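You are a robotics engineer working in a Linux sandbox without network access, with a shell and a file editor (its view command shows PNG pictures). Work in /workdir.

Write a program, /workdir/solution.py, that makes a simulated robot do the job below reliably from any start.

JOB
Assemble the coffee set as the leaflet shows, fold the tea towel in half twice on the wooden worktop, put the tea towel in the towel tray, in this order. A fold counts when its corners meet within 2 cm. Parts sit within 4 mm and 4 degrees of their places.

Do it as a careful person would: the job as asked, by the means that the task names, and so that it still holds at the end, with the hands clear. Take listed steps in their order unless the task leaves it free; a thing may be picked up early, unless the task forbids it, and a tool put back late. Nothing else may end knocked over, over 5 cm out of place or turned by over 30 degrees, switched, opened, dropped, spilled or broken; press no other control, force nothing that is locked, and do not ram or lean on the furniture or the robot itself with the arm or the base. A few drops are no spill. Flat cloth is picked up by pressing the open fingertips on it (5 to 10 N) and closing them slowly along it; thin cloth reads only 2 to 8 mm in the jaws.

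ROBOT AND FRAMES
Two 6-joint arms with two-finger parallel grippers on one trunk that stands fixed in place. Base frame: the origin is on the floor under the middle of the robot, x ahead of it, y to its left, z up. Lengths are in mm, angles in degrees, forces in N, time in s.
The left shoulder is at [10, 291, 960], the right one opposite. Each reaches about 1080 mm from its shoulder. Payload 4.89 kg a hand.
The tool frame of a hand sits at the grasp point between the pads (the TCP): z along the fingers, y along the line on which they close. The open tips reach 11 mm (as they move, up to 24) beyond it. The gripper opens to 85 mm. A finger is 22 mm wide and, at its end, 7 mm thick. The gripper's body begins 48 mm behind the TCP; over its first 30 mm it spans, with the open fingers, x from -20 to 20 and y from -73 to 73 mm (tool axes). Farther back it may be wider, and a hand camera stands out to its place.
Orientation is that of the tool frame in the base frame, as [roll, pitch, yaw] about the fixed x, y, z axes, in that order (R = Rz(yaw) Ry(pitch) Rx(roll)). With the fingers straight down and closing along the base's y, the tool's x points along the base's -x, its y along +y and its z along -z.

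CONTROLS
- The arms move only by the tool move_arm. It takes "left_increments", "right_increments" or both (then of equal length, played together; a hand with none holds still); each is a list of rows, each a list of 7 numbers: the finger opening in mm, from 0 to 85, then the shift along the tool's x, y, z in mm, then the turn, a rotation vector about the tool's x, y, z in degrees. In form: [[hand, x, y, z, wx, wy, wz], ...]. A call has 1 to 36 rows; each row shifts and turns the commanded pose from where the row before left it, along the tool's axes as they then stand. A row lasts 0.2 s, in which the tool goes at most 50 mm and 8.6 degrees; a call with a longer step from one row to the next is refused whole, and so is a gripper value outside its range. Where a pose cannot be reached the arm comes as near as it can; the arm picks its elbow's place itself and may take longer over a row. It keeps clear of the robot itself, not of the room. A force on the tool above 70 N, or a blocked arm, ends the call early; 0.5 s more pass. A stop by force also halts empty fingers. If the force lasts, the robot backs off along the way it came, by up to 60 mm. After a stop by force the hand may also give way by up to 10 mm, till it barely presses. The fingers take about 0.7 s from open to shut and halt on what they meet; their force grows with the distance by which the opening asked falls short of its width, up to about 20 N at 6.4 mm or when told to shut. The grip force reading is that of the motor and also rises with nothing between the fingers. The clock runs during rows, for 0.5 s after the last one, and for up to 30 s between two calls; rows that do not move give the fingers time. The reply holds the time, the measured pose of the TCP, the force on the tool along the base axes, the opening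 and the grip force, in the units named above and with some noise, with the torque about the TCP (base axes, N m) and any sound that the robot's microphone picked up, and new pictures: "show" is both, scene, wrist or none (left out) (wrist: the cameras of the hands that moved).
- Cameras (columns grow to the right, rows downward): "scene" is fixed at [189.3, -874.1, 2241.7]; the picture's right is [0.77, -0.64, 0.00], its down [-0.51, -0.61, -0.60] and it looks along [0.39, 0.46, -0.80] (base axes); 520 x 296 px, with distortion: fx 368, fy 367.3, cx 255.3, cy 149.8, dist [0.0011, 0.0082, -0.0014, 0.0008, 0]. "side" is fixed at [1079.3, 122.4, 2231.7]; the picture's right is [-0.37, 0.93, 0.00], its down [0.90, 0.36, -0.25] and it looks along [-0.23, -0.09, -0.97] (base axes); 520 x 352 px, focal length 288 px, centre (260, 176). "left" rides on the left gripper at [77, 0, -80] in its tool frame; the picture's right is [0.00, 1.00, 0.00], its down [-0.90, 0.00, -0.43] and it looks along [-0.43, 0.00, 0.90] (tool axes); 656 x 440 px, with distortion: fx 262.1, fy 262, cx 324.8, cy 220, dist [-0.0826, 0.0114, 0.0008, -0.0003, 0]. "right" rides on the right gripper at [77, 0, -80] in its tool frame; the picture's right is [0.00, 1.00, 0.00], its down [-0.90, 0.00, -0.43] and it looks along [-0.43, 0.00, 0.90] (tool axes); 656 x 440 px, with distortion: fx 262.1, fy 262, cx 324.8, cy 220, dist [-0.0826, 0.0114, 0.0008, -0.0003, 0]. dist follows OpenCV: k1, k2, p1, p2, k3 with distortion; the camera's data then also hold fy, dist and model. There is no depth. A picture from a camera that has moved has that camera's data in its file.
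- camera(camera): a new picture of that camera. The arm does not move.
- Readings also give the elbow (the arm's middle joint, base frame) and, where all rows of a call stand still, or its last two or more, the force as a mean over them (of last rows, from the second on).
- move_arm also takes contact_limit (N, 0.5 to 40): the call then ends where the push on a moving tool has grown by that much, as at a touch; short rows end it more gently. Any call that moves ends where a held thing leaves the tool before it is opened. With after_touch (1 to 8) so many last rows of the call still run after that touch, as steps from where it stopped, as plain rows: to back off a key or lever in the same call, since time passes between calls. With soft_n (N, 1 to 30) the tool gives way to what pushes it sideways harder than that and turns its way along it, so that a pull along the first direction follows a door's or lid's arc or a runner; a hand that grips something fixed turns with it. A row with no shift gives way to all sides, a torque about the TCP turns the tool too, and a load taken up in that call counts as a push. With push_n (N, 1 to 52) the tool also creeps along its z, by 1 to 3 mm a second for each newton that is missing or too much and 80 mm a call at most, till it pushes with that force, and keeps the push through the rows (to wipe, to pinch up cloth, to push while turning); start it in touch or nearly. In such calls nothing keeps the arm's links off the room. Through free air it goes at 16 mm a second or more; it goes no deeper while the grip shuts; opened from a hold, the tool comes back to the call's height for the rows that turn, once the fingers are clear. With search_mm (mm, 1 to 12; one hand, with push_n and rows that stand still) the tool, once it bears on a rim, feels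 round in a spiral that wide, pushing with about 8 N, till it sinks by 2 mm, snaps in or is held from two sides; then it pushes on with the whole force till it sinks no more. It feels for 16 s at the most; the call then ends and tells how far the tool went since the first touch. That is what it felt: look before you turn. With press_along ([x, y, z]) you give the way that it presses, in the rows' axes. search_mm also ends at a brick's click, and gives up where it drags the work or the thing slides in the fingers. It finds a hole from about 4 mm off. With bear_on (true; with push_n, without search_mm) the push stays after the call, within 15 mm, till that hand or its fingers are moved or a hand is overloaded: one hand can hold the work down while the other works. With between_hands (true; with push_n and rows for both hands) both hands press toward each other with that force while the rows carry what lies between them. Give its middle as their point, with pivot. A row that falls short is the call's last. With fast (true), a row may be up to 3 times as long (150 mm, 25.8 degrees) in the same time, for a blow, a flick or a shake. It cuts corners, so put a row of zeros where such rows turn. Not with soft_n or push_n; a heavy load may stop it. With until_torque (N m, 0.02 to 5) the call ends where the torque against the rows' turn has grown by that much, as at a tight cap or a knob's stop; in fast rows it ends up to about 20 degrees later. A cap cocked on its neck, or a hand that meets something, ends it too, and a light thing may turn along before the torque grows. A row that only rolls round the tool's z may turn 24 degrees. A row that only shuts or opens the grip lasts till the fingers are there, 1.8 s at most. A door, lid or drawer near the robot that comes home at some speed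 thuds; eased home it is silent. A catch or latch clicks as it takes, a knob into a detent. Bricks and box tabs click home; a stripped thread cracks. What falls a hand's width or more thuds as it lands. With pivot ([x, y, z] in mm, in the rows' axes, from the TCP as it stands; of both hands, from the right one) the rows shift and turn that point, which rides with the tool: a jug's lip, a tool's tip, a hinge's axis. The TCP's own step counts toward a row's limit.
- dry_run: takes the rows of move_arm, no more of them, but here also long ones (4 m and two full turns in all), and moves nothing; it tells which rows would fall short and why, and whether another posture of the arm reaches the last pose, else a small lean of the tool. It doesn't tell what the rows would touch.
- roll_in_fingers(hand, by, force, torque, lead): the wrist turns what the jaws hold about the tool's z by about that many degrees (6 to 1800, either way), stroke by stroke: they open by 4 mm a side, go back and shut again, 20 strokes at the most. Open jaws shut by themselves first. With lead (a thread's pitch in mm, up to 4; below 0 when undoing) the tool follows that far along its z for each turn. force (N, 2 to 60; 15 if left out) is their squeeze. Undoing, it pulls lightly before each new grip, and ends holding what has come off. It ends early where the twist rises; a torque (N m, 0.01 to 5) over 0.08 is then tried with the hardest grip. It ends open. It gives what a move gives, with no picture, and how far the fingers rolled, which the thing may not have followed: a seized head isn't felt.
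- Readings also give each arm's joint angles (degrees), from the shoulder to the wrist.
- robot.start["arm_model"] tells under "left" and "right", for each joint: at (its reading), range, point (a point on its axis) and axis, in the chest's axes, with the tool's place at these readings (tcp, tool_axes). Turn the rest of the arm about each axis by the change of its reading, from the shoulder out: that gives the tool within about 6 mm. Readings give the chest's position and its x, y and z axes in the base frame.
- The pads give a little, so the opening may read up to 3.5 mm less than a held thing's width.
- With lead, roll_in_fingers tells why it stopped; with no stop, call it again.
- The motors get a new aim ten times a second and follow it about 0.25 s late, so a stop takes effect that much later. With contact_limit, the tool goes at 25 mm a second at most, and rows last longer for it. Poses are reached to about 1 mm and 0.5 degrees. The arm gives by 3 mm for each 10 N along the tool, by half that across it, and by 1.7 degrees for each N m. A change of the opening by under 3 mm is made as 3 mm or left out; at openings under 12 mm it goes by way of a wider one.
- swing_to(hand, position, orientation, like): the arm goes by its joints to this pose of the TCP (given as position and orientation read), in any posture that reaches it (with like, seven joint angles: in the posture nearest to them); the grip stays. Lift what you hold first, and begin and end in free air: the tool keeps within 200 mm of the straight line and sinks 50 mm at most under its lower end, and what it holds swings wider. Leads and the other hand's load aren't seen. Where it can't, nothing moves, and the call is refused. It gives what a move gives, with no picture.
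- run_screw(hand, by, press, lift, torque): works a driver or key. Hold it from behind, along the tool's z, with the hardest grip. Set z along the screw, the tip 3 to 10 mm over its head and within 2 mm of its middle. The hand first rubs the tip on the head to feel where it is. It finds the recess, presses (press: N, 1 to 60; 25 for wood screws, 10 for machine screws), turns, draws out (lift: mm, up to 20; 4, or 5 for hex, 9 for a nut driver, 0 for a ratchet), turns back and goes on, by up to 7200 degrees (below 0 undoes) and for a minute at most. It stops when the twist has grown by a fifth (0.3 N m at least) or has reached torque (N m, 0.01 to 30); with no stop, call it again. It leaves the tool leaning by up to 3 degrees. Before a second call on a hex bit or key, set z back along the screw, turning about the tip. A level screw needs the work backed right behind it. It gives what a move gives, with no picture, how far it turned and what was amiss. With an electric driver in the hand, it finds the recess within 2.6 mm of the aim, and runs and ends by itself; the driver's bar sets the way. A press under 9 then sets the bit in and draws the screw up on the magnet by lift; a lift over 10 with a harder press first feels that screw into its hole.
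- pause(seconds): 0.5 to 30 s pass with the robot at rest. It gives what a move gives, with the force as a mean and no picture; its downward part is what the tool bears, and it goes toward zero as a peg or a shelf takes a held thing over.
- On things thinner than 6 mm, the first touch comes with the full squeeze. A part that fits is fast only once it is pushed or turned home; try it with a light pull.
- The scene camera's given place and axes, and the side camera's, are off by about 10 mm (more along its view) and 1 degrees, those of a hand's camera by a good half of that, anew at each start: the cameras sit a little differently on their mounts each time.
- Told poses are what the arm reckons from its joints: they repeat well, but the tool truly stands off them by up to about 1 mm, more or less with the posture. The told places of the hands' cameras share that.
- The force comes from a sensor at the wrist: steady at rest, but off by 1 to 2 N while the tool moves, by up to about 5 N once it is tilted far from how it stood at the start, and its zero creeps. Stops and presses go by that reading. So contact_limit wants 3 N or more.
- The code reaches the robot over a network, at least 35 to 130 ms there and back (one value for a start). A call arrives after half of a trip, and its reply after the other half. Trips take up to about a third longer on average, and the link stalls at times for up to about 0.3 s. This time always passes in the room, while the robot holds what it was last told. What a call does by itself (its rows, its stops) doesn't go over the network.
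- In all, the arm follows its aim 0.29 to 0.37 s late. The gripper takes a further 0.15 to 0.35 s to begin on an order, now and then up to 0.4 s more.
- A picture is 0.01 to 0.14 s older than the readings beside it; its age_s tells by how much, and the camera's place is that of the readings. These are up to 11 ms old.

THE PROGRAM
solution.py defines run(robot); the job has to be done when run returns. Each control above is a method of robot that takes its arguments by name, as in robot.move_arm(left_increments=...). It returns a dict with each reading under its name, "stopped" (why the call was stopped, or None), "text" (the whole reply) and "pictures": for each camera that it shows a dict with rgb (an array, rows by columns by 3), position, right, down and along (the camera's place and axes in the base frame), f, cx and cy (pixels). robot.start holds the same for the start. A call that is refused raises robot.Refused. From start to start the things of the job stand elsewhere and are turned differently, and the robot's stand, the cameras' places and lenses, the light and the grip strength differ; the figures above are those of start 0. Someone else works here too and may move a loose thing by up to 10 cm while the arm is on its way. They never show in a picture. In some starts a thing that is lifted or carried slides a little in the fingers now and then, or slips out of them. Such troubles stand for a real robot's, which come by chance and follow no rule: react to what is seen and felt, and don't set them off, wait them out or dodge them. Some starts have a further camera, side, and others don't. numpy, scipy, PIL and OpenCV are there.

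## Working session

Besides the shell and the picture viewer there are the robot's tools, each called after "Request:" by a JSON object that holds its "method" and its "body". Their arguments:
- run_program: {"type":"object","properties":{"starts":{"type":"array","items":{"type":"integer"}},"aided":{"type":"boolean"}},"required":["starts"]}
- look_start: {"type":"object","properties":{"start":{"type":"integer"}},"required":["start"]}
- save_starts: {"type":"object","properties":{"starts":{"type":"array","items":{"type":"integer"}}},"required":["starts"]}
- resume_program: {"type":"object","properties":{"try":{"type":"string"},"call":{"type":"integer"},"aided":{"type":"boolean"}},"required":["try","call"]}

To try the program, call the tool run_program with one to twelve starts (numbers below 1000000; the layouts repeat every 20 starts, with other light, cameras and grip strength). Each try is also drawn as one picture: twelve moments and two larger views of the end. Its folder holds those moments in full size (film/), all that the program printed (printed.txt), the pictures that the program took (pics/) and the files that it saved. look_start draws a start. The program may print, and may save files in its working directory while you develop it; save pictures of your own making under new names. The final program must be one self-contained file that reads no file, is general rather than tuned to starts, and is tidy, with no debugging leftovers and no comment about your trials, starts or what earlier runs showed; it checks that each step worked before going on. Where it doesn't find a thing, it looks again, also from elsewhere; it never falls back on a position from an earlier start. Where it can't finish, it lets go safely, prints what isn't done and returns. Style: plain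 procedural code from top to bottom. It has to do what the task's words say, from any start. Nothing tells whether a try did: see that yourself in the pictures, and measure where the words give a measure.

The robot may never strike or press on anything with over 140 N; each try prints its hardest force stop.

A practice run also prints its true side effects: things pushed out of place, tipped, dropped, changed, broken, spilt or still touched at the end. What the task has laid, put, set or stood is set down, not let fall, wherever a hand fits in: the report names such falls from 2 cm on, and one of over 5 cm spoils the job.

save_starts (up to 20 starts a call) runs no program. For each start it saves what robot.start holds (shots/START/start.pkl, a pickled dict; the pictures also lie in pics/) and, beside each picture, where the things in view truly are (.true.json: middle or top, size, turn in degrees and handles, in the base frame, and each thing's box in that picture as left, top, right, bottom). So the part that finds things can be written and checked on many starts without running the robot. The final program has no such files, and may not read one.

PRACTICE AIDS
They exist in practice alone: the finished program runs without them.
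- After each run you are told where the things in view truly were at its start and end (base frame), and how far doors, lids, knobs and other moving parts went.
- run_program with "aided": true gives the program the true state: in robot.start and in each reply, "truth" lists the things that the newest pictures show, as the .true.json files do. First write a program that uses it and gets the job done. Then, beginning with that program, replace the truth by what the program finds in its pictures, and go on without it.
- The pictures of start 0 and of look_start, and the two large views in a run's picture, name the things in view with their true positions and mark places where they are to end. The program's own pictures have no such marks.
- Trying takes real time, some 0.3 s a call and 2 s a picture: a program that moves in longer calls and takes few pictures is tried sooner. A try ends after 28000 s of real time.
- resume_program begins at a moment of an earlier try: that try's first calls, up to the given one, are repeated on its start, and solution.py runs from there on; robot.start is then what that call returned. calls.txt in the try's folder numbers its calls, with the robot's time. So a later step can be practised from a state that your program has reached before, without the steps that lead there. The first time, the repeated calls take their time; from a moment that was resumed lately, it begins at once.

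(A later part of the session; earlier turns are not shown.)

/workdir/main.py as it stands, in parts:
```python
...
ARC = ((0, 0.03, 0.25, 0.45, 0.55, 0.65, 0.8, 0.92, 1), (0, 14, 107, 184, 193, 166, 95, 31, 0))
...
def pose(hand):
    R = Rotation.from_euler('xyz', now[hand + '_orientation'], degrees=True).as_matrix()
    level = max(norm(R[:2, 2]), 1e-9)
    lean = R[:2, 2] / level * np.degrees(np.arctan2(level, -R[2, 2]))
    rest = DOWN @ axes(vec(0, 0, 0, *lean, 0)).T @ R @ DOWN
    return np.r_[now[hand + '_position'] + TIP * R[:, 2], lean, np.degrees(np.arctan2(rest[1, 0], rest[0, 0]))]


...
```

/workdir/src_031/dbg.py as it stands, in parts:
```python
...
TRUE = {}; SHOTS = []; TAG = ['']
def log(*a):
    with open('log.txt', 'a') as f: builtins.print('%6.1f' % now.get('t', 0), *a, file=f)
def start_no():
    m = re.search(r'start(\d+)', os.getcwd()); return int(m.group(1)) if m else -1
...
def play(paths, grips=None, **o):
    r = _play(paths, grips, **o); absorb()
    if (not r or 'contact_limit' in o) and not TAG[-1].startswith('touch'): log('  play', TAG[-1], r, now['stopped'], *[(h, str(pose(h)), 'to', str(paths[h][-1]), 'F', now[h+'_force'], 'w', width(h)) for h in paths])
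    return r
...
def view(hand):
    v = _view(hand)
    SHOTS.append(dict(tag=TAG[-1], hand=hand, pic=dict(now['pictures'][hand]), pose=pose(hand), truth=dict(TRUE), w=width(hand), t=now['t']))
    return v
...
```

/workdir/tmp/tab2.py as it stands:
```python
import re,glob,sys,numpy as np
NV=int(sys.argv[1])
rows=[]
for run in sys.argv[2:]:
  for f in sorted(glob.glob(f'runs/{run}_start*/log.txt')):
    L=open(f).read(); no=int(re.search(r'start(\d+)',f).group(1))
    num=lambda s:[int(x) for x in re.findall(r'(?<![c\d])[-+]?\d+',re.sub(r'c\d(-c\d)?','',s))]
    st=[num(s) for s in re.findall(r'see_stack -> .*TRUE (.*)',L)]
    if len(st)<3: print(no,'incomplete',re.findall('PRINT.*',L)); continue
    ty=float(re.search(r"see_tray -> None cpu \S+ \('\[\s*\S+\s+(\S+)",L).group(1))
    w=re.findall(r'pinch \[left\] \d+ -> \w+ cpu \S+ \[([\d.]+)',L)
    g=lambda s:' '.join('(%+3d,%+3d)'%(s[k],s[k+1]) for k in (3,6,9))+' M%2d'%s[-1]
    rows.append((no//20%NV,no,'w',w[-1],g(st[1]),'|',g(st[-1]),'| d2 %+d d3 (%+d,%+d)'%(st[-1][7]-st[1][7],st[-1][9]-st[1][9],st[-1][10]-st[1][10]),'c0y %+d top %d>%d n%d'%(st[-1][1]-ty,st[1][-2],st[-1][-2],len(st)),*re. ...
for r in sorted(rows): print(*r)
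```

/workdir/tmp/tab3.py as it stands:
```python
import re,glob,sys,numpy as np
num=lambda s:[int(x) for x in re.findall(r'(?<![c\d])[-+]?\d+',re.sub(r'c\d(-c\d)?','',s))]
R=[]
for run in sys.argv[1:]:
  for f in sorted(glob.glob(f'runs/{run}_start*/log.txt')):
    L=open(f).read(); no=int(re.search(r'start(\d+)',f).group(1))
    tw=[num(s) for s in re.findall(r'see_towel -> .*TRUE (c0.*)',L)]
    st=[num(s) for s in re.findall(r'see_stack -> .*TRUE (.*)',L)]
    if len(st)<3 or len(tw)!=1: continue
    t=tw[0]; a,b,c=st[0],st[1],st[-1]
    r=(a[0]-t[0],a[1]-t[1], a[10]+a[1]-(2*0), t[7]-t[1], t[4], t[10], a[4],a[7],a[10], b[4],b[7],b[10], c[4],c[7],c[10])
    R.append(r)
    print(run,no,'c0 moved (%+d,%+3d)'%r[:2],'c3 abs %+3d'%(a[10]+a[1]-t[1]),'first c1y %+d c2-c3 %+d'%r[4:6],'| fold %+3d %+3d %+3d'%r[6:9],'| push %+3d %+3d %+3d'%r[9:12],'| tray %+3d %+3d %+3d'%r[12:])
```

```bash
cd /workdir; grep -H -E "ARC|thick" runs/054_*/log.txt | sed 's/.*start//; s/.log.txt//'; python3 tmp/tab3.py 054; python3 tmp/tab2.py 1 054; grep -h "TRUE c0" runs/054_*/log.txt | grep see_towel | sed 's/.*TRUE//'; sed -n '/see_towel/,$p' runs/054_start566/log.txt | cut -c1-200
```

```text
540: 111.6 # ARC 10:(+0,-2) 17:(-3,+3) 22:(+1,-5) 26:(+1,-5) 30:(+1,-5) 34:(+0,-10) c3-hand [ -8.9 -21.3   5.2]
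542: 106.8 # ARC 10:(+0,+0) 17:(+2,-2) 22:(+2,-3) 26:(+2,-3) 30:(+2,-3) 34:(+0,-4) c3-hand [ -6.3 -24.9   3.5]
546: 107.5 # ARC 10:(+0,+0) 17:(+2,-3) 22:(+2,-3) 26:(+2,-3) 30:(+2,-3) 34:(-1,-9) c3-hand [ -7.4 -24.5   2.7]
555: 106.3 # ARC 10:(+0,+0) 17:(+1,-3) 22:(+1,-4) 26:(+1,-4) 30:(+1,-4) 34:(-1,-5) c3-hand [ -5.7 -21.2   4.1]
560: 110.4 # ARC 10:(+0,+0) 17:(+1,-4) 22:(+1,-5) 26:(+2,-5) 30:(+2,-5) 34:(-2,-9) c3-hand [ -6.4 -23.9   5.2]
562: 106.8 # ARC 10:(+0,+0) 17:(+2,-4) 22:(+2,-4) 26:(+2,-4) 30:(+2,-4) 34:(-2,-9) c3-hand [ -6.5 -22.5   4.7]
566: 112.9 # ARC 10:(+0,+0) 17:(+1,-2) 22:(+1,-3) 26:(+2,-3) 30:(+2,-3) 34:(+2,-5) c3-hand [ -7.  -22.5   4.4]
575: 109.8 # ARC 10:(+0,+0) 17:(+1,-3) 22:(+2,-4) 26:(+2,-4) 30:(+2,-4) 34:(+1,-9) c3-hand [ -7.3 -20.8   3.2]
054 540 c0 moved (+0, -6) c3 abs -10 first c1y -2 c2-c3 -7 | fold  -2  -2  -4 | push  -2  -3  -4 | tray  +3  +2 +17
054 542 c0 moved (+1, -4) c3 abs  -9 first c1y -2 c2-c3 -7 | fold  -2  -1  -5 | push  -2  -1  -4 | tray  +7  +7  +6
054 546 c0 moved (-1, -9) c3 abs -14 first c1y -2 c2-c3 -8 | fold  -3  +9  -5 | push  -3  +8  -5 | tray +10  +5  +8
054 555 c0 moved (+0, -4) c3 abs  -7 first c1y -1 c2-c3 -7 | fold  -2  +1  -3 | push  -2  +1  -2 | tray  +2  +4 +12
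054 560 c0 moved (+1, -8) c3 abs -10 first c1y +0 c2-c3 -6 | fold  -1  -1  -2 | push  -2  -1  -1 | tray  +2  +0  +8
054 562 c0 moved (-1, -8) c3 abs -13 first c1y -1 c2-c3 -7 | fold  -2  +8  -5 | push  -3  +4  -6 | tray  +7  +1  +4
054 566 c0 moved (+3, -5) c3 abs  -6 first c1y -1 c2-c3 -6 | fold  -1  +4  -1 | push  -3  +2  -1 | tray  +3  +6  +9
054 575 c0 moved (+1, -8) c3 abs  -8 first c1y -1 c2-c3 -6 | fold  -1  +1  +0 | push  -2  +0  +0 | tray  +2  +6 +13
0 540 w 7.7 (+11, -2) ( +2, -3) (+14, -4) M15 | (+11, +3) ( +2, +2) ( +4,+17) M17 | d2 +5 d3 (-10,+21) c0y -111 top 19>30 n3
0 542 w 3.6 ( +9, -2) ( +0, -1) (+15, -4) M16 | ( +8, +7) ( +0, +7) (+15, +6) M16 | d2 +8 d3 (+0,+10) c0y -105 top 20>31 n3
0 546 w 7.6 (+11, -3) ( -2, +8) (+13, -5) M20 | ( +4,+10) ( -4, +5) (+10, +8) M14 | d2 -3 d3 (-3,+13) c0y -110 top 25>33 n3
0 555 w 7.1 (+11, -2) ( +1, +1) (+16, -2) M16 | (+10, +2) ( +1, +4) (+11,+12) M16 | d2 +3 d3 (-5,+14) c0y -103 top 19>29 n3
0 560 w 3.2 (+11, -2) ( +3, -1) (+16, -1) M16 | (+10, +2) ( +3, +0) (+13, +8) M15 | d2 +1 d3 (-3,+9) c0y -107 top 20>28 n3
0 562 w 8.0 (+11, -3) ( +1, +4) (+15, -6) M17 | ( +8, +7) ( +0, +1) (+15, +4) M16 | d2 -3 d3 (+0,+10) c0y -107 top 23>33 n3
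0 566 w 6.1 (+11, -3) ( -1, +2) (+13, -1) M14 | (+10, +3) ( +0, +6) (+12, +9) M15 | d2 +4 d3 (-1,+10) c0y -110 top 19>29 n5
0 575 w 3.6 (+10, -2) ( +1, +0) (+12, +0) M12 | (+10, +2) ( +2, +6) (+12,+13) M18 | d2 +6 d3 (+0,+13) c0y -106 top 22>31 n3
 c0(-14,-115,-9) c1(+13,-2,11) c3(-12,287,-2) c2-c3(-11,-7,3) top 15 MAX 13
 c0(-14,-163,-10) c1(+8,-2,9) c3(-9,240,-1) c2-c3(-12,-7,1) top 15 MAX 14
 c0(-15,-113,-9) c1(+13,-2,11) c3(-9,289,-2) c2-c3(-15,-8,-2) top 15 MAX 17
 c0(-13,-112,-9) c1(+11,-1,11) c3(-8,291,-1) c2-c3(-13,-7,2) top 15 MAX 15
 c0(-12,-112,-9) c1(+6,+0,8) c3(-9,291,-4) c2-c3(-14,-6,-3) top 15 MAX 15
 c0(-16,-163,-9) c1(+11,-1,10) c3(-9,239,-1) c2-c3(-13,-7,1) top 15 MAX 15
 c0(-14,-114,-9) c1(+13,-1,11) c3(-9,288,-2) c2-c3(-12,-6,2) top 15 MAX 13
 c0(-14,-113,-6) c1(+12,-1,11) c3(-9,289,0) c2-c3(-13,-6,4) top 15 MAX 14
  34.8 # see_towel -> (713,-101) (966,-96) (966,297) (721,299) cpu 0.2 TRUE (712,-104,1) (1013,-107,1) (1022,296,1) (721,298,1)
  50.1 # see_towel -> (561,-107) (845,-105) (843,295) (559,292) cpu 0.2 TRUE (561,-113,-25) (846,-108,1) (844,295,1) (556,289,-24)
  64.4 # pinch [left,right] 36 -> True cpu 0.1 [1.9, 1.9]
  69.6 # carry -> True cpu 0.0 
  78.7 # see_towel -> (564,-109) (704,-106) (702,298) (551,283) cpu 0.2 TRUE c0(-14,-114,-9) c1(+13,-1,11) c3(-9,288,-2) c2-c3(-12,-6,2) top 15 MAX 13
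  90.0   play take_hems  True None ('right', '[572.1 269.7 914.   88.    0.   89.9]', 'to', '[572.  269.5 913.   88.    0.   90. ]', 'F', [2.9, -0.5, 4.3], 'w', 50.5)
  92.4 # take_hems -> True cpu 0.0 2.3
  98.9 # pinch [left] 24 -> True cpu 0.0 [2.7]
 112.9 # ARC 10:(+0,+0) 17:(+1,-2) 22:(+1,-3) 26:(+2,-3) 30:(+2,-3) 34:(+2,-5) c3-hand [ -7.  -22.5   4.4]
 126.2 # fold_sideways -> True cpu 0.4 
 131.7 # see_stack -> (551,-119) (707,-120) (699,84) (543,74) cpu 0.1 TRUE c0(-11,-119,-12) c1(+2,-1,8) c2(-8,+4,5) c3(+6,-1,11) top 19 MAX 15
 147.8 # see_tray -> None cpu 0.0 ('[772.8 459.2 910. ]', '-1.5', [762.0, 459.0, 925.0], -91.0)
 153.0 # see_stack -> (626,-119) (783,-120) (775,84) (613,78) cpu 0.1 TRUE c0(58,-118,1) c1(+11,-3,11) c2(-1,+2,12) c3(+13,-1,15) top 19 MAX 14
 158.4   play  True None ('left', '[694.8  72.  916.6  -0.1   0.   -0. ]', 'to', '[694.7  72.6 917.    0.    0.    0. ]', 'F', [0.4, 0.4, 0.3], 'w', 46.4)
 162.7 # pinch [left] 46 -> True cpu 0.0 [7.6]
 164.4   play  False stopped in row 6 (left hand): the held thing left the tool; the commanded pose is now the measured one ('left', '[694.9  49.4 982.   -0.2   0.2  -0.2]', 'to', '[739.5 524.1 932.  
 171.7 # see_stack -> (627,-122) (782,-124) (776,79) (615,73) cpu 0.2 TRUE c0(59,-122,1) c1(+10,-3,11) c2(-1,+2,11) c3(+11,+1,15) top 20 MAX 12
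 171.7 # is_in_tray -> False cpu 0.2 
 177.6 # see_tray -> None cpu 0.1 ('[761.  458.7 910. ]', '-1.5', [762.0, 459.0, 925.0], -91.0)
 182.6 # see_stack -> (627,-122) (783,-124) (776,79) (615,73) cpu 0.1 TRUE c0(59,-122,1) c1(+10,-3,11) c2(-1,+2,11) c3(+11,+1,15) top 20 MAX 12
 188.0   play  True None ('left', '[696.3  67.2 917.2   0.2  -0.   -0.1]', 'to', '[696.   67.6 917.    0.    0.    0. ]', 'F', [-0.1, 0.7, 0.3], 'w', 46.4)
 192.3 # pinch [left] 46 -> True cpu 0.0 [6.1]
 210.8 # see_stack -> (657,350) (815,344) (811,552) (650,552) cpu 0.1 TRUE c0(87,349,5) c1(+10,+3,15) c2(+0,+6,14) c3(+12,+9,18) top 29 MAX 15
 210.8 # is_in_tray -> True cpu 0.1 
 213.2 # over
```

```bash
cd /workdir; cat > tmp/var.py <<'E'

def assemble(): pass
ASIDE = 3
_carry = carry
def carry(paths, inward=0):
    if not inward: return _carry(paths)
    def c():
        t = TRUE['tea towel']; return np.array(t['own_corners'])
    if start_no()//20 % 2:
        k = np.linspace(0, 33, 70)
        return _carry({h: np.stack([np.interp(k, np.arange(34), col) for col in p.T], 1) for h, p in paths.items()}, inward)
    c0 = c()[0]; out = []
    for a, b in ((0, 10), (10, 17), (17, 22), (22, 26), (26, 30), (30, 34)):
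        play({h: np.vstack([p[a:b], p[b-1:b], p[b-1:b]]) for h, p in paths.items()}, show='wrist')
        TAG.append('arc %d' % b); view('left'); view('right'); TAG.pop()
        out.append('%d:(%+d,%+d)' % (b, *(c()[0] - c0)[:2]))
    log('# ARC', *out, 'c3-hand', (c()[3] - pose('right')[:3]))
    return True
E
./mk.sh src/dbg.py src/dbg2.py tmp/var.py
```

```text
990 main.py
```

Request:
{"method": "run_program", "body": {"starts": [600,602,606,640,642,646,580,582,586,620,622,626], "aided": true}}

```text
start 600: the program ran to its end; ended at 182 s after 60 calls; force stops 0; side effects: none; picture: runs/055_start600/film.png
truly, at the start (base frame, mm): serving board middle [790.0, -372.0, 916.0], turned -84.0 degrees; tasting glass middle [705.0, -215.0, 945.0], turned 51.0 degrees; filter saucer middle [912.0, -424.0, 919.0], turned -157.0 degrees; filter chamber middle [664.0, -522.0, 936.0], turned 176.0 degrees; filter press middle [765.0, -549.0, 930.0], turned -149.0 degrees; filter lid middle [666.0, -414.0, 923.0], turned 2.0 degrees; milk pot middle [814.0, -162.0, 932.0], turned -63.0 degrees; tea towel middle [883.0, 91.0, 911.0], its own corners [[720.0, -110.0, 911.0], [1021.0, -120.0, 911.0], [1039.0, 283.0, 911.0], [738.0, 292.0, 911.0]], 100% lying open; wooden worktop top [890.0, -9.0, 910.0], turned -90.0 degrees; towel tray top [823.0, 460.0, 914.0], turned -91.0 degrees
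truly, at the end (base frame, mm): serving board middle [790.0, -372.0, 916.0], turned -84.0 degrees; tasting glass middle [705.0, -215.0, 945.0], turned 51.0 degrees; filter saucer middle [912.0, -424.0, 919.0], turned -157.0 degrees; filter chamber middle [664.0, -522.0, 936.0], turned 176.0 degrees; filter press middle [765.0, -549.0, 930.0], turned -149.0 degrees; filter lid middle [666.0, -414.0, 923.0], turned 2.0 degrees; milk pot middle [814.0, -162.0, 932.0], turned -63.0 degrees; tea towel middle [799.0, 457.0, 919.0], its own corners [[721.0, 364.0, 915.0], [730.0, 369.0, 925.0], [724.0, 357.0, 925.0], [726.0, 366.0, 933.0]], 27% lying open; wooden worktop top [890.0, -9.0, 910.0], turned -90.0 degrees; towel tray top [823.0, 460.0, 914.0], turned -91.0 degrees
truly, parts that move: top sink unit drawer slides from 0 (shut) to 475 (open) mm: 0 at the start, 0 to 0 on the way, 0 at the end; second sink unit drawer slides from 0 (shut) to 475 (open) mm: 0 at the start, 0 to 0 on the way, 0 at the end; third sink unit drawer slides from 0 (shut) to 475 (open) mm: 0 at the start, 0 to 0 on the way, 0 at the end; tap lever turns from 0 (shut) to 40 (open) degrees: 0 at the start, 0 to 0 on the way, 0 at the end; tap spout turns from 0 (shut) to 60 (open) degrees: 0 at the start, 0 to 0 on the way, 0 at the end

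start 602: the program ran to its end; ended at 121 s after 36 calls; force stops 0; side effects: none; picture: runs/055_start602/film.png
truly, at the start (base frame, mm): serving board middle [737.0, -395.0, 916.0], turned -85.0 degrees; tasting glass middle [905.0, -456.0, 945.0], turned 89.0 degrees; filter saucer middle [837.0, -570.0, 919.0], turned -160.0 degrees; filter chamber middle [891.0, -311.0, 936.0], turned -90.0 degrees; filter press middle [638.0, -535.0, 930.0], turned -180.0 degrees; filter lid middle [624.0, -246.0, 923.0], turned 11.0 degrees; milk pot middle [862.0, -215.0, 932.0], turned -155.0 degrees; tea towel middle [817.0, 44.0, 911.0], its own corners [[659.0, -161.0, 911.0], [961.0, -163.0, 911.0], [968.0, 240.0, 911.0], [667.0, 241.0, 911.0]], 100% lying open; wooden worktop top [890.0, -59.0, 910.0], turned -90.0 degrees; towel tray top [803.0, 401.0, 914.0], turned -89.0 degrees
truly, at the end (base frame, mm): serving board middle [737.0, -395.0, 916.0], turned -85.0 degrees; tasting glass middle [905.0, -456.0, 945.0], turned 89.0 degrees; filter saucer middle [837.0, -570.0, 919.0], turned -160.0 degrees; filter chamber middle [891.0, -311.0, 936.0], turned -90.0 degrees; filter press middle [638.0, -535.0, 930.0], turned -180.0 degrees; filter lid middle [624.0, -246.0, 923.0], turned 11.0 degrees; milk pot middle [862.0, -215.0, 932.0], turned -155.0 degrees; tea towel middle [602.0, 29.0, 909.0], its own corners [[564.0, -159.0, 891.0], [554.0, -154.0, 902.0], [534.0, 92.0, 896.0], [535.0, 99.0, 910.0]], 33% lying open; wooden worktop top [890.0, -59.0, 910.0], turned -90.0 degrees; towel tray top [803.0, 401.0, 914.0], turned -89.0 degrees; towel tray middle [803.0, 401.0, 925.0], turned -89.0 degrees
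truly, parts that move: top sink unit drawer slides from 0 (shut) to 475 (open) mm: 0 at the start, 0 to 0 on the way, 0 at the end; tap spout turns from 0 (shut) to 60 (open) degrees: 0 at the start, 0 to 0 on the way, 0 at the end; second sink unit drawer slides from 0 (shut) to 475 (open) mm: 0 at the start, 0 to 0 on the way, 0 at the end; third sink unit drawer slides from 0 (shut) to 475 (open) mm: 0 at the start, 0 to 0 on the way, 0 at the end

start 606: the program ran to its end; ended at 181 s after 60 calls; force stops 0; side effects: none; picture: runs/055_start606/film.png
truly, at the start (base frame, mm): serving board middle [795.0, -364.0, 916.0], turned -99.0 degrees; tasting glass middle [906.0, -289.0, 945.0], turned -164.0 degrees; filter saucer middle [816.0, -512.0, 919.0], turned 9.0 degrees; filter chamber middle [808.0, -159.0, 936.0], turned 131.0 degrees; filter press middle [692.0, -501.0, 931.0], turned 27.0 degrees; filter lid middle [898.0, -374.0, 923.0], turned -174.0 degrees; milk pot middle [658.0, -427.0, 932.0], turned -5.0 degrees; tea towel middle [870.0, 101.0, 911.0], its own corners [[712.0, -104.0, 911.0], [1013.0, -107.0, 911.0], [1022.0, 296.0, 911.0], [721.0, 298.0, 911.0]], 100% lying open; wooden worktop top [890.0, -9.0, 910.0], turned -90.0 degrees; towel tray top [762.0, 459.0, 914.0], turned -91.0 degrees
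truly, at the end (base frame, mm): serving board middle [795.0, -364.0, 916.0], turned -99.0 degrees; tasting glass middle [906.0, -289.0, 945.0], turned -164.0 degrees; filter saucer middle [816.0, -512.0, 919.0], turned 9.0 degrees; filter chamber middle [808.0, -159.0, 936.0], turned 131.0 degrees; filter press middle [692.0, -501.0, 931.0], turned 27.0 degrees; filter lid middle [898.0, -374.0, 923.0], turned -174.0 degrees; milk pot middle [658.0, -427.0, 932.0], turned -5.0 degrees; tea towel middle [731.0, 454.0, 919.0], its own corners [[665.0, 349.0, 915.0], [663.0, 365.0, 923.0], [658.0, 353.0, 921.0], [660.0, 361.0, 931.0]], 26% lying open; wooden worktop top [890.0, -9.0, 910.0], turned -90.0 degrees; towel tray top [762.0, 459.0, 914.0], turned -91.0 degrees; towel tray middle [762.0, 459.0, 925.0], turned -91.0 degrees
truly, parts that move: top sink unit drawer slides from 0 (shut) to 475 (open) mm: 0 at the start, 0 to 0 on the way, 0 at the end; second sink unit drawer slides from 0 (shut) to 475 (open) mm: 0 at the start, 0 to 0 on the way, 0 at the end; third sink unit drawer slides from 0 (shut) to 475 (open) mm: 0 at the start, 0 to 0 on the way, 0 at the end

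start 640: the program ran to its end; ended at 172 s after 59 calls; force stops 0; side effects: none; picture: runs/055_start640/film.png
truly, at the start (base frame, mm): serving board middle [790.0, -372.0, 916.0], turned -84.0 degrees; tasting glass middle [705.0, -215.0, 945.0], turned 51.0 degrees; filter saucer middle [912.0, -424.0, 919.0], turned -157.0 degrees; filter chamber middle [664.0, -522.0, 936.0], turned 176.0 degrees; filter press middle [765.0, -549.0, 930.0], turned -149.0 degrees; filter lid middle [666.0, -414.0, 923.0], turned 2.0 degrees; milk pot middle [814.0, -162.0, 932.0], turned -63.0 degrees; tea towel middle [883.0, 91.0, 911.0], its own corners [[720.0, -110.0, 911.0], [1021.0, -120.0, 911.0], [1039.0, 283.0, 911.0], [738.0, 292.0, 911.0]], 100% lying open; wooden worktop top [890.0, -9.0, 910.0], turned -90.0 degrees; towel tray top [823.0, 460.0, 914.0], turned -91.0 degrees
truly, at the end (base frame, mm): serving board middle [790.0, -372.0, 916.0], turned -84.0 degrees; tasting glass middle [705.0, -215.0, 945.0], turned 51.0 degrees; filter saucer middle [912.0, -424.0, 919.0], turned -157.0 degrees; filter chamber middle [664.0, -522.0, 936.0], turned 176.0 degrees; filter press middle [765.0, -549.0, 930.0], turned -149.0 degrees; filter lid middle [666.0, -414.0, 923.0], turned 2.0 degrees; milk pot middle [814.0, -162.0, 932.0], turned -63.0 degrees; tea towel middle [792.0, 458.0, 919.0], its own corners [[724.0, 360.0, 915.0], [725.0, 366.0, 925.0], [720.0, 352.0, 924.0], [721.0, 364.0, 932.0]], 27% lying open; wooden worktop top [890.0, -9.0, 910.0], turned -90.0 degrees; towel tray top [823.0, 460.0, 914.0], turned -91.0 degrees
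truly, parts that move: top sink unit drawer slides from 0 (shut) to 475 (open) mm: 0 at the start, 0 to 0 on the way, 0 at the end; second sink unit drawer slides from 0 (shut) to 475 (open) mm: 0 at the start, 0 to 0 on the way, 0 at the end; third sink unit drawer slides from 0 (shut) to 475 (open) mm: 0 at the start, 0 to 0 on the way, 0 at the end; tap lever turns from 0 (shut) to 40 (open) degrees: 0 at the start, 0 to 0 on the way, 0 at the end; tap spout turns from 0 (shut) to 60 (open) degrees: 0 at the start, 0 to 0 on the way, 0 at the end

start 642: the program ran to its end; ended at 174 s after 59 calls; force stops 0; side effects: none; picture: runs/055_start642/film.png
truly, at the start (base frame, mm): serving board middle [737.0, -395.0, 916.0], turned -85.0 degrees; tasting glass middle [905.0, -456.0, 945.0], turned 89.0 degrees; filter saucer middle [837.0, -570.0, 919.0], turned -160.0 degrees; filter chamber middle [891.0, -311.0, 936.0], turned -90.0 degrees; filter press middle [638.0, -535.0, 930.0], turned -180.0 degrees; filter lid middle [624.0, -246.0, 923.0], turned 11.0 degrees; milk pot middle [862.0, -215.0, 932.0], turned -155.0 degrees; tea towel middle [817.0, 44.0, 911.0], its own corners [[659.0, -161.0, 911.0], [961.0, -163.0, 911.0], [968.0, 240.0, 911.0], [667.0, 241.0, 911.0]], 100% lying open; wooden worktop top [890.0, -59.0, 910.0], turned -90.0 degrees; towel tray top [803.0, 401.0, 914.0], turned -89.0 degrees; towel tray middle [803.0, 401.0, 925.0], turned -89.0 degrees
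truly, at the end (base frame, mm): serving board middle [737.0, -395.0, 916.0], turned -85.0 degrees; tasting glass middle [905.0, -456.0, 945.0], turned 89.0 degrees; filter saucer middle [837.0, -570.0, 919.0], turned -160.0 degrees; filter chamber middle [891.0, -311.0, 936.0], turned -90.0 degrees; filter press middle [638.0, -535.0, 930.0], turned -180.0 degrees; filter lid middle [624.0, -246.0, 923.0], turned 11.0 degrees; milk pot middle [862.0, -215.0, 932.0], turned -155.0 degrees; tea towel middle [786.0, 392.0, 918.0], its own corners [[728.0, 282.0, 915.0], [730.0, 290.0, 926.0], [723.0, 285.0, 925.0], [720.0, 299.0, 933.0]], 27% lying open; wooden worktop top [890.0, -59.0, 910.0], turned -90.0 degrees; towel tray top [803.0, 401.0, 914.0], turned -89.0 degrees; towel tray middle [803.0, 401.0, 925.0], turned -89.0 degrees
truly, parts that move: top sink unit drawer slides from 0 (shut) to 475 (open) mm: 0 at the start, 0 to 0 on the way, 0 at the end; tap spout turns from 0 (shut) to 60 (open) degrees: 0 at the start, 0 to 0 on the way, 0 at the end; second sink unit drawer slides from 0 (shut) to 475 (open) mm: 0 at the start, 0 to 0 on the way, 0 at the end; third sink unit drawer slides from 0 (shut) to 475 (open) mm: 0 at the start, 0 to 0 on the way, 0 at the end

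start 646: the program ran to its end; ended at 174 s after 60 calls; force stops 0; side effects: none; picture: runs/055_start646/film.png
truly, at the start (base frame, mm): serving board middle [795.0, -364.0, 916.0], turned -99.0 degrees; tasting glass middle [906.0, -289.0, 945.0], turned -164.0 degrees; filter saucer middle [816.0, -512.0, 919.0], turned 9.0 degrees; filter chamber middle [808.0, -159.0, 936.0], turned 131.0 degrees; filter press middle [692.0, -501.0, 931.0], turned 27.0 degrees; filter lid middle [898.0, -374.0, 923.0], turned -174.0 degrees; milk pot middle [658.0, -427.0, 932.0], turned -5.0 degrees; tea towel middle [870.0, 101.0, 911.0], its own corners [[712.0, -104.0, 911.0], [1013.0, -107.0, 911.0], [1022.0, 296.0, 911.0], [721.0, 298.0, 911.0]], 100% lying open; wooden worktop top [890.0, -9.0, 910.0], turned -90.0 degrees; towel tray top [762.0, 459.0, 914.0], turned -91.0 degrees
truly, at the end (base frame, mm): serving board middle [795.0, -364.0, 916.0], turned -99.0 degrees; tasting glass middle [906.0, -289.0, 945.0], turned -164.0 degrees; filter saucer middle [816.0, -512.0, 919.0], turned 9.0 degrees; filter chamber middle [808.0, -159.0, 936.0], turned 131.0 degrees; filter press middle [692.0, -501.0, 931.0], turned 27.0 degrees; filter lid middle [898.0, -374.0, 923.0], turned -174.0 degrees; milk pot middle [658.0, -427.0, 932.0], turned -5.0 degrees; tea towel middle [730.0, 457.0, 920.0], its own corners [[659.0, 351.0, 915.0], [659.0, 368.0, 926.0], [655.0, 362.0, 927.0], [658.0, 372.0, 931.0]], 26% lying open; wooden worktop top [890.0, -9.0, 910.0], turned -90.0 degrees; towel tray top [762.0, 459.0, 914.0], turned -91.0 degrees; towel tray middle [762.0, 459.0, 925.0], turned -91.0 degrees
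truly, parts that move: top sink unit drawer slides from 0 (shut) to 475 (open) mm: 0 at the start, 0 to 0 on the way, 0 at the end; second sink unit drawer slides from 0 (shut) to 475 (open) mm: 0 at the start, 0 to 0 on the way, 0 at the end; third sink unit drawer slides from 0 (shut) to 475 (open) mm: 0 at the start, 0 to 0 on the way, 0 at the end

start 580: the program ran to its end; ended at 178 s after 55 calls; force stops 0; side effects: none; picture: runs/055_start580/film.png
truly, at the start (base frame, mm): serving board middle [790.0, -372.0, 916.0], turned -84.0 degrees; tasting glass middle [705.0, -215.0, 945.0], turned 51.0 degrees; filter saucer middle [912.0, -424.0, 919.0], turned -157.0 degrees; filter chamber middle [664.0, -522.0, 936.0], turned 176.0 degrees; filter press middle [765.0, -549.0, 930.0], turned -149.0 degrees; filter lid middle [666.0, -414.0, 923.0], turned 2.0 degrees; milk pot middle [814.0, -162.0, 932.0], turned -63.0 degrees; tea towel middle [883.0, 91.0, 911.0], its own corners [[720.0, -110.0, 911.0], [1021.0, -120.0, 911.0], [1039.0, 283.0, 911.0], [738.0, 292.0, 911.0]], 100% lying open; wooden worktop top [890.0, -9.0, 910.0], turned -90.0 degrees; towel tray top [823.0, 460.0, 914.0], turned -91.0 degrees
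truly, at the end (base frame, mm): serving board middle [790.0, -372.0, 916.0], turned -84.0 degrees; tasting glass middle [705.0, -215.0, 945.0], turned 51.0 degrees; filter saucer middle [912.0, -424.0, 919.0], turned -157.0 degrees; filter chamber middle [664.0, -522.0, 936.0], turned 176.0 degrees; filter press middle [765.0, -549.0, 930.0], turned -149.0 degrees; filter lid middle [666.0, -414.0, 923.0], turned 2.0 degrees; milk pot middle [814.0, -162.0, 932.0], turned -63.0 degrees; tea towel middle [804.0, 455.0, 919.0], its own corners [[731.0, 362.0, 915.0], [736.0, 366.0, 925.0], [733.0, 345.0, 923.0], [738.0, 357.0, 930.0]], 27% lying open; wooden worktop top [890.0, -9.0, 910.0], turned -90.0 degrees; towel tray top [823.0, 460.0, 914.0], turned -91.0 degrees
truly, parts that move: top sink unit drawer slides from 0 (shut) to 475 (open) mm: 0 at the start, 0 to 0 on the way, 0 at the end; second sink unit drawer slides from 0 (shut) to 475 (open) mm: 0 at the start, 0 to 0 on the way, 0 at the end; third sink unit drawer slides from 0 (shut) to 475 (open) mm: 0 at the start, 0 to 0 on the way, 0 at the end; tap lever turns from 0 (shut) to 40 (open) degrees: 0 at the start, 0 to 0 on the way, 0 at the end; tap spout turns from 0 (shut) to 60 (open) degrees: 0 at the start, 0 to 0 on the way, 0 at the end

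start 582: the program ran to its end; ended at 177 s after 55 calls; force stops 0; side effects: none; picture: runs/055_start582/film.png
truly, at the start (base frame, mm): serving board middle [737.0, -395.0, 916.0], turned -85.0 degrees; tasting glass middle [905.0, -456.0, 945.0], turned 89.0 degrees; filter saucer middle [837.0, -570.0, 919.0], turned -160.0 degrees; filter chamber middle [891.0, -311.0, 936.0], turned -90.0 degrees; filter press middle [638.0, -535.0, 930.0], turned -180.0 degrees; filter lid middle [624.0, -246.0, 923.0], turned 11.0 degrees; milk pot middle [862.0, -215.0, 932.0], turned -155.0 degrees; tea towel middle [817.0, 44.0, 911.0], its own corners [[659.0, -161.0, 911.0], [961.0, -163.0, 911.0], [968.0, 240.0, 911.0], [667.0, 241.0, 911.0]], 100% lying open; wooden worktop top [890.0, -59.0, 910.0], turned -90.0 degrees; towel tray top [803.0, 401.0, 914.0], turned -89.0 degrees
truly, at the end (base frame, mm): serving board middle [737.0, -395.0, 916.0], turned -85.0 degrees; tasting glass middle [905.0, -456.0, 945.0], turned 89.0 degrees; filter saucer middle [837.0, -570.0, 919.0], turned -160.0 degrees; filter chamber middle [891.0, -311.0, 936.0], turned -90.0 degrees; filter press middle [638.0, -535.0, 930.0], turned -180.0 degrees; filter lid middle [624.0, -246.0, 923.0], turned 11.0 degrees; milk pot middle [862.0, -215.0, 932.0], turned -155.0 degrees; tea towel middle [788.0, 393.0, 919.0], its own corners [[725.0, 283.0, 915.0], [730.0, 295.0, 926.0], [724.0, 289.0, 930.0], [724.0, 300.0, 934.0]], 26% lying open; wooden worktop top [890.0, -59.0, 910.0], turned -90.0 degrees; towel tray top [803.0, 401.0, 914.0], turned -89.0 degrees; towel tray middle [803.0, 401.0, 925.0], turned -89.0 degrees
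truly, parts that move: top sink unit drawer slides from 0 (shut) to 475 (open) mm: 0 at the start, 0 to 0 on the way, 0 at the end; second sink unit drawer slides from 0 (shut) to 475 (open) mm: 0 at the start, 0 to 0 on the way, 0 at the end; third sink unit drawer slides from 0 (shut) to 475 (open) mm: 0 at the start, 0 to 0 on the way, 0 at the end

start 586: the program ran to its end; ended at 180 s after 55 calls; force stops 0; side effects: none; picture: runs/055_start586/film.png
truly, at the start (base frame, mm): serving board middle [795.0, -364.0, 916.0], turned -99.0 degrees; tasting glass middle [906.0, -289.0, 945.0], turned -164.0 degrees; filter saucer middle [816.0, -512.0, 919.0], turned 9.0 degrees; filter chamber middle [808.0, -159.0, 936.0], turned 131.0 degrees; filter press middle [692.0, -501.0, 931.0], turned 27.0 degrees; filter lid middle [898.0, -374.0, 923.0], turned -174.0 degrees; milk pot middle [658.0, -427.0, 932.0], turned -5.0 degrees; tea towel middle [870.0, 101.0, 911.0], its own corners [[712.0, -104.0, 911.0], [1013.0, -107.0, 911.0], [1022.0, 296.0, 911.0], [721.0, 298.0, 911.0]], 100% lying open; wooden worktop top [890.0, -9.0, 910.0], turned -90.0 degrees; towel tray top [762.0, 459.0, 914.0], turned -91.0 degrees
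truly, at the end (base frame, mm): serving board middle [795.0, -364.0, 916.0], turned -99.0 degrees; tasting glass middle [906.0, -289.0, 945.0], turned -164.0 degrees; filter saucer middle [816.0, -512.0, 919.0], turned 9.0 degrees; filter chamber middle [808.0, -159.0, 936.0], turned 131.0 degrees; filter press middle [692.0, -501.0, 931.0], turned 27.0 degrees; filter lid middle [898.0, -374.0, 923.0], turned -174.0 degrees; milk pot middle [658.0, -427.0, 932.0], turned -5.0 degrees; tea towel middle [745.0, 455.0, 919.0], its own corners [[677.0, 359.0, 915.0], [680.0, 362.0, 924.0], [677.0, 344.0, 922.0], [680.0, 356.0, 930.0]], 27% lying open; wooden worktop top [890.0, -9.0, 910.0], turned -90.0 degrees; towel tray top [762.0, 459.0, 914.0], turned -91.0 degrees; towel tray middle [762.0, 459.0, 925.0], turned -91.0 degrees
truly, parts that move: top sink unit drawer slides from 0 (shut) to 475 (open) mm: 0 at the start, 0 to 0 on the way, 0 at the end; second sink unit drawer slides from 0 (shut) to 475 (open) mm: 0 at the start, 0 to 0 on the way, 0 at the end; third sink unit drawer slides from 0 (shut) to 475 (open) mm: 0 at the start, 0 to 0 on the way, 0 at the end

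start 620: the program ran to its end; ended at 182 s after 55 calls; force stops 0; side effects: none; picture: runs/055_start620/film.png
truly, at the start (base frame, mm): serving board middle [790.0, -372.0, 916.0], turned -84.0 degrees; tasting glass middle [705.0, -215.0, 945.0], turned 51.0 degrees; filter saucer middle [912.0, -424.0, 919.0], turned -157.0 degrees; filter chamber middle [664.0, -522.0, 936.0], turned 176.0 degrees; filter press middle [765.0, -549.0, 930.0], turned -149.0 degrees; filter lid middle [666.0, -414.0, 923.0], turned 2.0 degrees; milk pot middle [814.0, -162.0, 932.0], turned -63.0 degrees; tea towel middle [883.0, 91.0, 911.0], its own corners [[720.0, -110.0, 911.0], [1021.0, -120.0, 911.0], [1039.0, 283.0, 911.0], [738.0, 292.0, 911.0]], 100% lying open; wooden worktop top [890.0, -9.0, 910.0], turned -90.0 degrees; towel tray top [823.0, 460.0, 914.0], turned -91.0 degrees
truly, at the end (base frame, mm): serving board middle [790.0, -372.0, 916.0], turned -84.0 degrees; tasting glass middle [705.0, -215.0, 945.0], turned 51.0 degrees; filter saucer middle [912.0, -424.0, 919.0], turned -157.0 degrees; filter chamber middle [664.0, -522.0, 936.0], turned 176.0 degrees; filter press middle [765.0, -549.0, 930.0], turned -149.0 degrees; filter lid middle [666.0, -414.0, 923.0], turned 2.0 degrees; milk pot middle [814.0, -162.0, 932.0], turned -63.0 degrees; tea towel middle [803.0, 451.0, 919.0], its own corners [[734.0, 345.0, 915.0], [737.0, 357.0, 925.0], [730.0, 352.0, 925.0], [728.0, 363.0, 933.0]], 27% lying open; wooden worktop top [890.0, -9.0, 910.0], turned -90.0 degrees; towel tray top [823.0, 460.0, 914.0], turned -91.0 degrees
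truly, parts that move: top sink unit drawer slides from 0 (shut) to 475 (open) mm: 0 at the start, 0 to 0 on the way, 0 at the end; second sink unit drawer slides from 0 (shut) to 475 (open) mm: 0 at the start, 0 to 0 on the way, 0 at the end; third sink unit drawer slides from 0 (shut) to 475 (open) mm: 0 at the start, 0 to 0 on the way, 0 at the end; tap lever turns from 0 (shut) to 40 (open) degrees: 0 at the start, 0 to 0 on the way, 0 at the end; tap spout turns from 0 (shut) to 60 (open) degrees: 0 at the start, 0 to 0 on the way, 0 at the end

start 622: the program ran to its end; ended at 178 s after 55 calls; force stops 0; side effects: none; picture: runs/055_start622/film.png
truly, at the start (base frame, mm): serving board middle [737.0, -395.0, 916.0], turned -85.0 degrees; tasting glass middle [905.0, -456.0, 945.0], turned 89.0 degrees; filter saucer middle [837.0, -570.0, 919.0], turned -160.0 degrees; filter chamber middle [891.0, -311.0, 936.0], turned -90.0 degrees; filter press middle [638.0, -535.0, 930.0], turned -180.0 degrees; filter lid middle [624.0, -246.0, 923.0], turned 11.0 degrees; milk pot middle [862.0, -215.0, 932.0], turned -155.0 degrees; tea towel middle [817.0, 44.0, 911.0], its own corners [[659.0, -161.0, 911.0], [961.0, -163.0, 911.0], [968.0, 240.0, 911.0], [667.0, 241.0, 911.0]], 100% lying open; wooden worktop top [890.0, -59.0, 910.0], turned -90.0 degrees; towel tray top [803.0, 401.0, 914.0], turned -89.0 degrees
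truly, at the end (base frame, mm): serving board middle [737.0, -395.0, 916.0], turned -85.0 degrees; tasting glass middle [905.0, -456.0, 945.0], turned 89.0 degrees; filter saucer middle [837.0, -570.0, 919.0], turned -160.0 degrees; filter chamber middle [891.0, -311.0, 936.0], turned -90.0 degrees; filter press middle [638.0, -535.0, 930.0], turned -180.0 degrees; filter lid middle [624.0, -246.0, 923.0], turned 11.0 degrees; milk pot middle [862.0, -215.0, 932.0], turned -155.0 degrees; tea towel middle [772.0, 398.0, 919.0], its own corners [[708.0, 310.0, 915.0], [707.0, 315.0, 923.0], [706.0, 279.0, 915.0], [705.0, 290.0, 920.0]], 29% lying open; wooden worktop top [890.0, -59.0, 910.0], turned -90.0 degrees; towel tray top [803.0, 401.0, 914.0], turned -89.0 degrees; towel tray middle [803.0, 401.0, 925.0], turned -89.0 degrees
truly, parts that move: top sink unit drawer slides from 0 (shut) to 475 (open) mm: 0 at the start, 0 to 0 on the way, 0 at the end; second sink unit drawer slides from 0 (shut) to 475 (open) mm: 0 at the start, 0 to 0 on the way, 0 at the end; third sink unit drawer slides from 0 (shut) to 475 (open) mm: 0 at the start, 0 to 0 on the way, 0 at the end

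start 626: the program ran to its end; ended at 180 s after 55 calls; force stops 0; side effects: none; picture: runs/055_start626/film.png
truly, at the start (base frame, mm): serving board middle [795.0, -364.0, 916.0], turned -99.0 degrees; tasting glass middle [906.0, -289.0, 945.0], turned -164.0 degrees; filter saucer middle [816.0, -512.0, 919.0], turned 9.0 degrees; filter chamber middle [808.0, -159.0, 936.0], turned 131.0 degrees; filter press middle [692.0, -501.0, 931.0], turned 27.0 degrees; filter lid middle [898.0, -374.0, 923.0], turned -174.0 degrees; milk pot middle [658.0, -427.0, 932.0], turned -5.0 degrees; tea towel middle [870.0, 101.0, 911.0], its own corners [[712.0, -104.0, 911.0], [1013.0, -107.0, 911.0], [1022.0, 296.0, 911.0], [721.0, 298.0, 911.0]], 100% lying open; wooden worktop top [890.0, -9.0, 910.0], turned -90.0 degrees; towel tray top [762.0, 459.0, 914.0], turned -91.0 degrees
truly, at the end (base frame, mm): serving board middle [795.0, -364.0, 916.0], turned -99.0 degrees; tasting glass middle [906.0, -289.0, 945.0], turned -164.0 degrees; filter saucer middle [816.0, -512.0, 919.0], turned 9.0 degrees; filter chamber middle [808.0, -159.0, 936.0], turned 131.0 degrees; filter press middle [692.0, -501.0, 931.0], turned 27.0 degrees; filter lid middle [898.0, -374.0, 923.0], turned -174.0 degrees; milk pot middle [658.0, -427.0, 932.0], turned -5.0 degrees; tea towel middle [727.0, 459.0, 919.0], its own corners [[649.0, 374.0, 915.0], [651.0, 375.0, 924.0], [654.0, 350.0, 916.0], [655.0, 360.0, 926.0]], 27% lying open; wooden worktop top [890.0, -9.0, 910.0], turned -90.0 degrees; towel tray top [762.0, 459.0, 914.0], turned -91.0 degrees; towel tray middle [762.0, 459.0, 925.0], turned -91.0 degrees
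truly, parts that move: top sink unit drawer slides from 0 (shut) to 475 (open) mm: 0 at the start, 0 to 0 on the way, 0 at the end; second sink unit drawer slides from 0 (shut) to 475 (open) mm: 0 at the start, 0 to 0 on the way, 0 at the end; third sink unit drawer slides from 0 (shut) to 475 (open) mm: 0 at the start, 0 to 0 on the way, 0 at the end
```

```bash
cd /workdir; grep -H -E "ARC|thick" runs/055_*/log.txt | sed 's/.*start//; s/.log.txt//'; python3 tmp/tab3.py 055; python3 tmp/tab2.py 2 055; grep -h "TRUE c0" runs/055_*/log.txt | grep see_towel | sed 's/.*TRUE//'
```

```text
600: 111.5 # ARC 10:(+0,+0) 17:(-2,+4) 22:(-1,+1) 26:(-1,+1) 30:(-1,+1) 34:(-2,-1) c3-hand [-11.2 -16.8   2.6]
606: 109.6 # ARC 10:(+0,+0) 17:(-3,+3) 22:(-2,+3) 26:(-2,+3) 30:(-2,+3) 34:(-1,+2) c3-hand [-11.  -16.2   2.6]
640: 105.1 # ARC 10:(+0,-2) 17:(+1,-4) 22:(+1,-4) 26:(+1,-4) 30:(+1,-4) 34:(+1,-4) c3-hand [-12.8 -18.7   4.3]
642: 107.0 # ARC 10:(+0,-3) 17:(+1,-4) 22:(+2,-5) 26:(+2,-6) 30:(+2,-6) 34:(+1,-11) c3-hand [ -9.1 -18.3   2.7]
646: 105.6 # ARC 10:(+3,+3) 17:(+5,-1) 22:(+5,-1) 26:(+5,-1) 30:(+5,-1) 34:(+2,-7) c3-hand [-15.4 -16.6   4.4]
055 580 c0 moved (+2, -2) c3 abs  -7 first c1y +2 c2-c3 -2 | fold  +3  -3  -5 | push  +2 -12  -6 | tray  +4 -17  -5
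055 582 c0 moved (+4, -4) c3 abs  -1 first c1y +3 c2-c3 -1 | fold  +4  +1  +3 | push  +4  +1  +4 | tray +12  +6 +17
055 586 c0 moved (+3, +0) c3 abs  -6 first c1y +2 c2-c3 -1 | fold  +2 -12  -6 | push  +2 -12  -5 | tray  +3 -15  -3
055 600 c0 moved (+2, +1) c3 abs  +0 first c1y +3 c2-c3 -2 | fold  +2  -6  -1 | push  +2  -7  -1 | tray  +5  -7  +2
055 606 c0 moved (+0, +3) c3 abs  +1 first c1y +3 c2-c3 -1 | fold  +3  -7  -2 | push  +2  -7  -2 | tray +16  +4 +12
055 620 c0 moved (+4, -2) c3 abs  +1 first c1y +3 c2-c3 -2 | fold  +3  +0  +3 | push  +3  +0  +3 | tray +12  +7 +18
055 622 c0 moved (+4, +5) c3 abs  -3 first c1y +3 c2-c3 -1 | fold  +4  +2  -8 | push  +4  -1  -8 | tray  +5 -31 -20
055 626 c0 moved (+2, +5) c3 abs  +0 first c1y +3 c2-c3 -2 | fold  +2  -5  -5 | push  +2  -7  -5 | tray  +1 -24 -14
055 640 c0 moved (+4, +1) c3 abs  -2 first c1y +3 c2-c3 -1 | fold  +3  -9  -3 | push  +3  -9  -2 | tray  +6  -8  +4
055 642 c0 moved (+3, -5) c3 abs  -1 first c1y +2 c2-c3 -2 | fold  +2  -1  +4 | push  +2  -1  +4 | tray  +8  +3 +17
055 646 c0 moved (+3, -6) c3 abs  -1 first c1y +4 c2-c3 +1 | fold  +5  +2  +5 | push  +5  +2  +5 | tray +17 +11 +21
602 incomplete ['PRINT Not done: fold the tea towel, put the tea towel in the tray (row 1 steps farther than a row can; nothing moved).']
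0 600 w 6.1 ( +6, +2) ( -1, -7) ( +1, -1) M11 | ( +9, +5) ( +3, -7) ( +5, +2) M13 | d2 +0 d3 (+4,+3) c0y -96 top 18>25 n3
0 606 w 5.2 ( +1, +2) ( -1, -7) ( +5, -2) M 9 | ( -2,+16) ( -7, +4) ( -5,+12) M16 | d2 +11 d3 (-10,+14) c0y -110 top 19>33 n3
0 640 w 8.1 ( +1, +3) ( -5, -9) ( -2, -2) M13 | ( +1, +6) ( -4, -8) ( -3, +4) M15 | d2 +1 d3 (-1,+6) c0y -100 top 18>26 n3
0 642 w 3.2 ( +4, +2) ( -4, -1) ( +1, +4) M 9 | ( +2, +8) ( -5, +3) ( -8,+17) M19 | d2 +4 d3 (-9,+13) c0y -120 top 20>29 n3
0 646 w 4.8 ( +3, +5) ( -3, +2) ( +0, +5) M 7 | ( +0,+17) ( -4,+11) ( -1,+21) M21 | d2 +9 d3 (-1,+16) c0y -107 top 19>32 n3
1 580 w 7.2 ( +3, +2) ( +2,-12) ( +6, -6) M14 | ( +5, +4) ( +2,-17) ( +7, -5) M21 | d2 -5 d3 (+1,+1) c0y -98 top 23>26 n3
1 582 w 3.2 ( +5, +4) ( +0, +1) ( +6, +4) M 7 | ( +5,+12) ( -1, +6) ( -1,+17) M17 | d2 +5 d3 (-7,+13) c0y -119 top 20>29 n3
1 586 w 5.3 ( +2, +2) ( -1,-12) ( +4, -5) M14 | ( +3, +3) ( +0,-15) ( +3, -3) M18 | d2 -3 d3 (-1,+2) c0y -98 top 22>29 n3
1 620 w 5.2 ( +2, +3) ( -5, +0) ( +0, +3) M 8 | ( +3,+12) ( -4, +7) ( -6,+18) M19 | d2 +7 d3 (-6,+15) c0y -114 top 20>29 n3
1 622 w 7.9 ( -1, +4) ( -3, -1) ( +1, -8) M12 | ( -1, +5) ( -2,-31) ( -3,-20) M36 | d2 -30 d3 (-4,-12) c0y -91 top 25>25 n3
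1 626 w 5.1 ( +3, +2) ( -4, -7) ( +1, -5) M11 | ( +2, +1) ( +5,-24) ( +6,-14) M25 | d2 -17 d3 (+5,-9) c0y -84 top 20>25 n3
 c0(-14,-112,-10) c1(+2,+2,5) c3(-13,290,-3) c2-c3(-7,-2,6) top 16 MAX 7
 c0(-12,-162,-8) c1(+2,+3,6) c3(-12,240,-4) c2-c3(-5,-1,6) top 16 MAX 5
 c0(-12,-111,-9) c1(+2,+2,6) c3(-13,291,-6) c2-c3(-8,-1,2) top 16 MAX 8
 c0(-12,-116,-5) c1(+6,+3,9) c3(-13,286,-4) c2-c3(-6,-2,8) top 16 MAX 7
 c0(-14,-160,-8) c1(+1,+3,7) c3(-12,242,-2) c2-c3(-6,-1,7) top 16 MAX 6
 c0(-12,-113,-3) c1(+4,+3,10) c3(-14,289,-3) c2-c3(-6,-1,6) top 16 MAX 6
 c0(-13,-113,-5) c1(+5,+3,9) c3(-15,290,-4) c2-c3(-5,-2,6) top 16 MAX 6
 c0(-12,-162,-6) c1(+2,+3,7) c3(-13,240,-5) c2-c3(-6,-1,5) top 16 MAX 6
 c0(-13,-113,-5) c1(+7,+3,10) c3(-15,289,-5) c2-c3(-6,-2,6) top 16 MAX 8
 c0(-12,-112,-5) c1(+5,+3,9) c3(-14,290,-5) c2-c3(-6,-1,4) top 16 MAX 6
 c0(-12,-161,-8) c1(+4,+2,7) c3(-11,241,-2) c2-c3(-6,-2,8) top 16 MAX 6
 c0(-13,-112,-5) c1(+4,+4,8) c3(-15,290,-8) c2-c3(-5,+1,2) top 16 MAX 6
```

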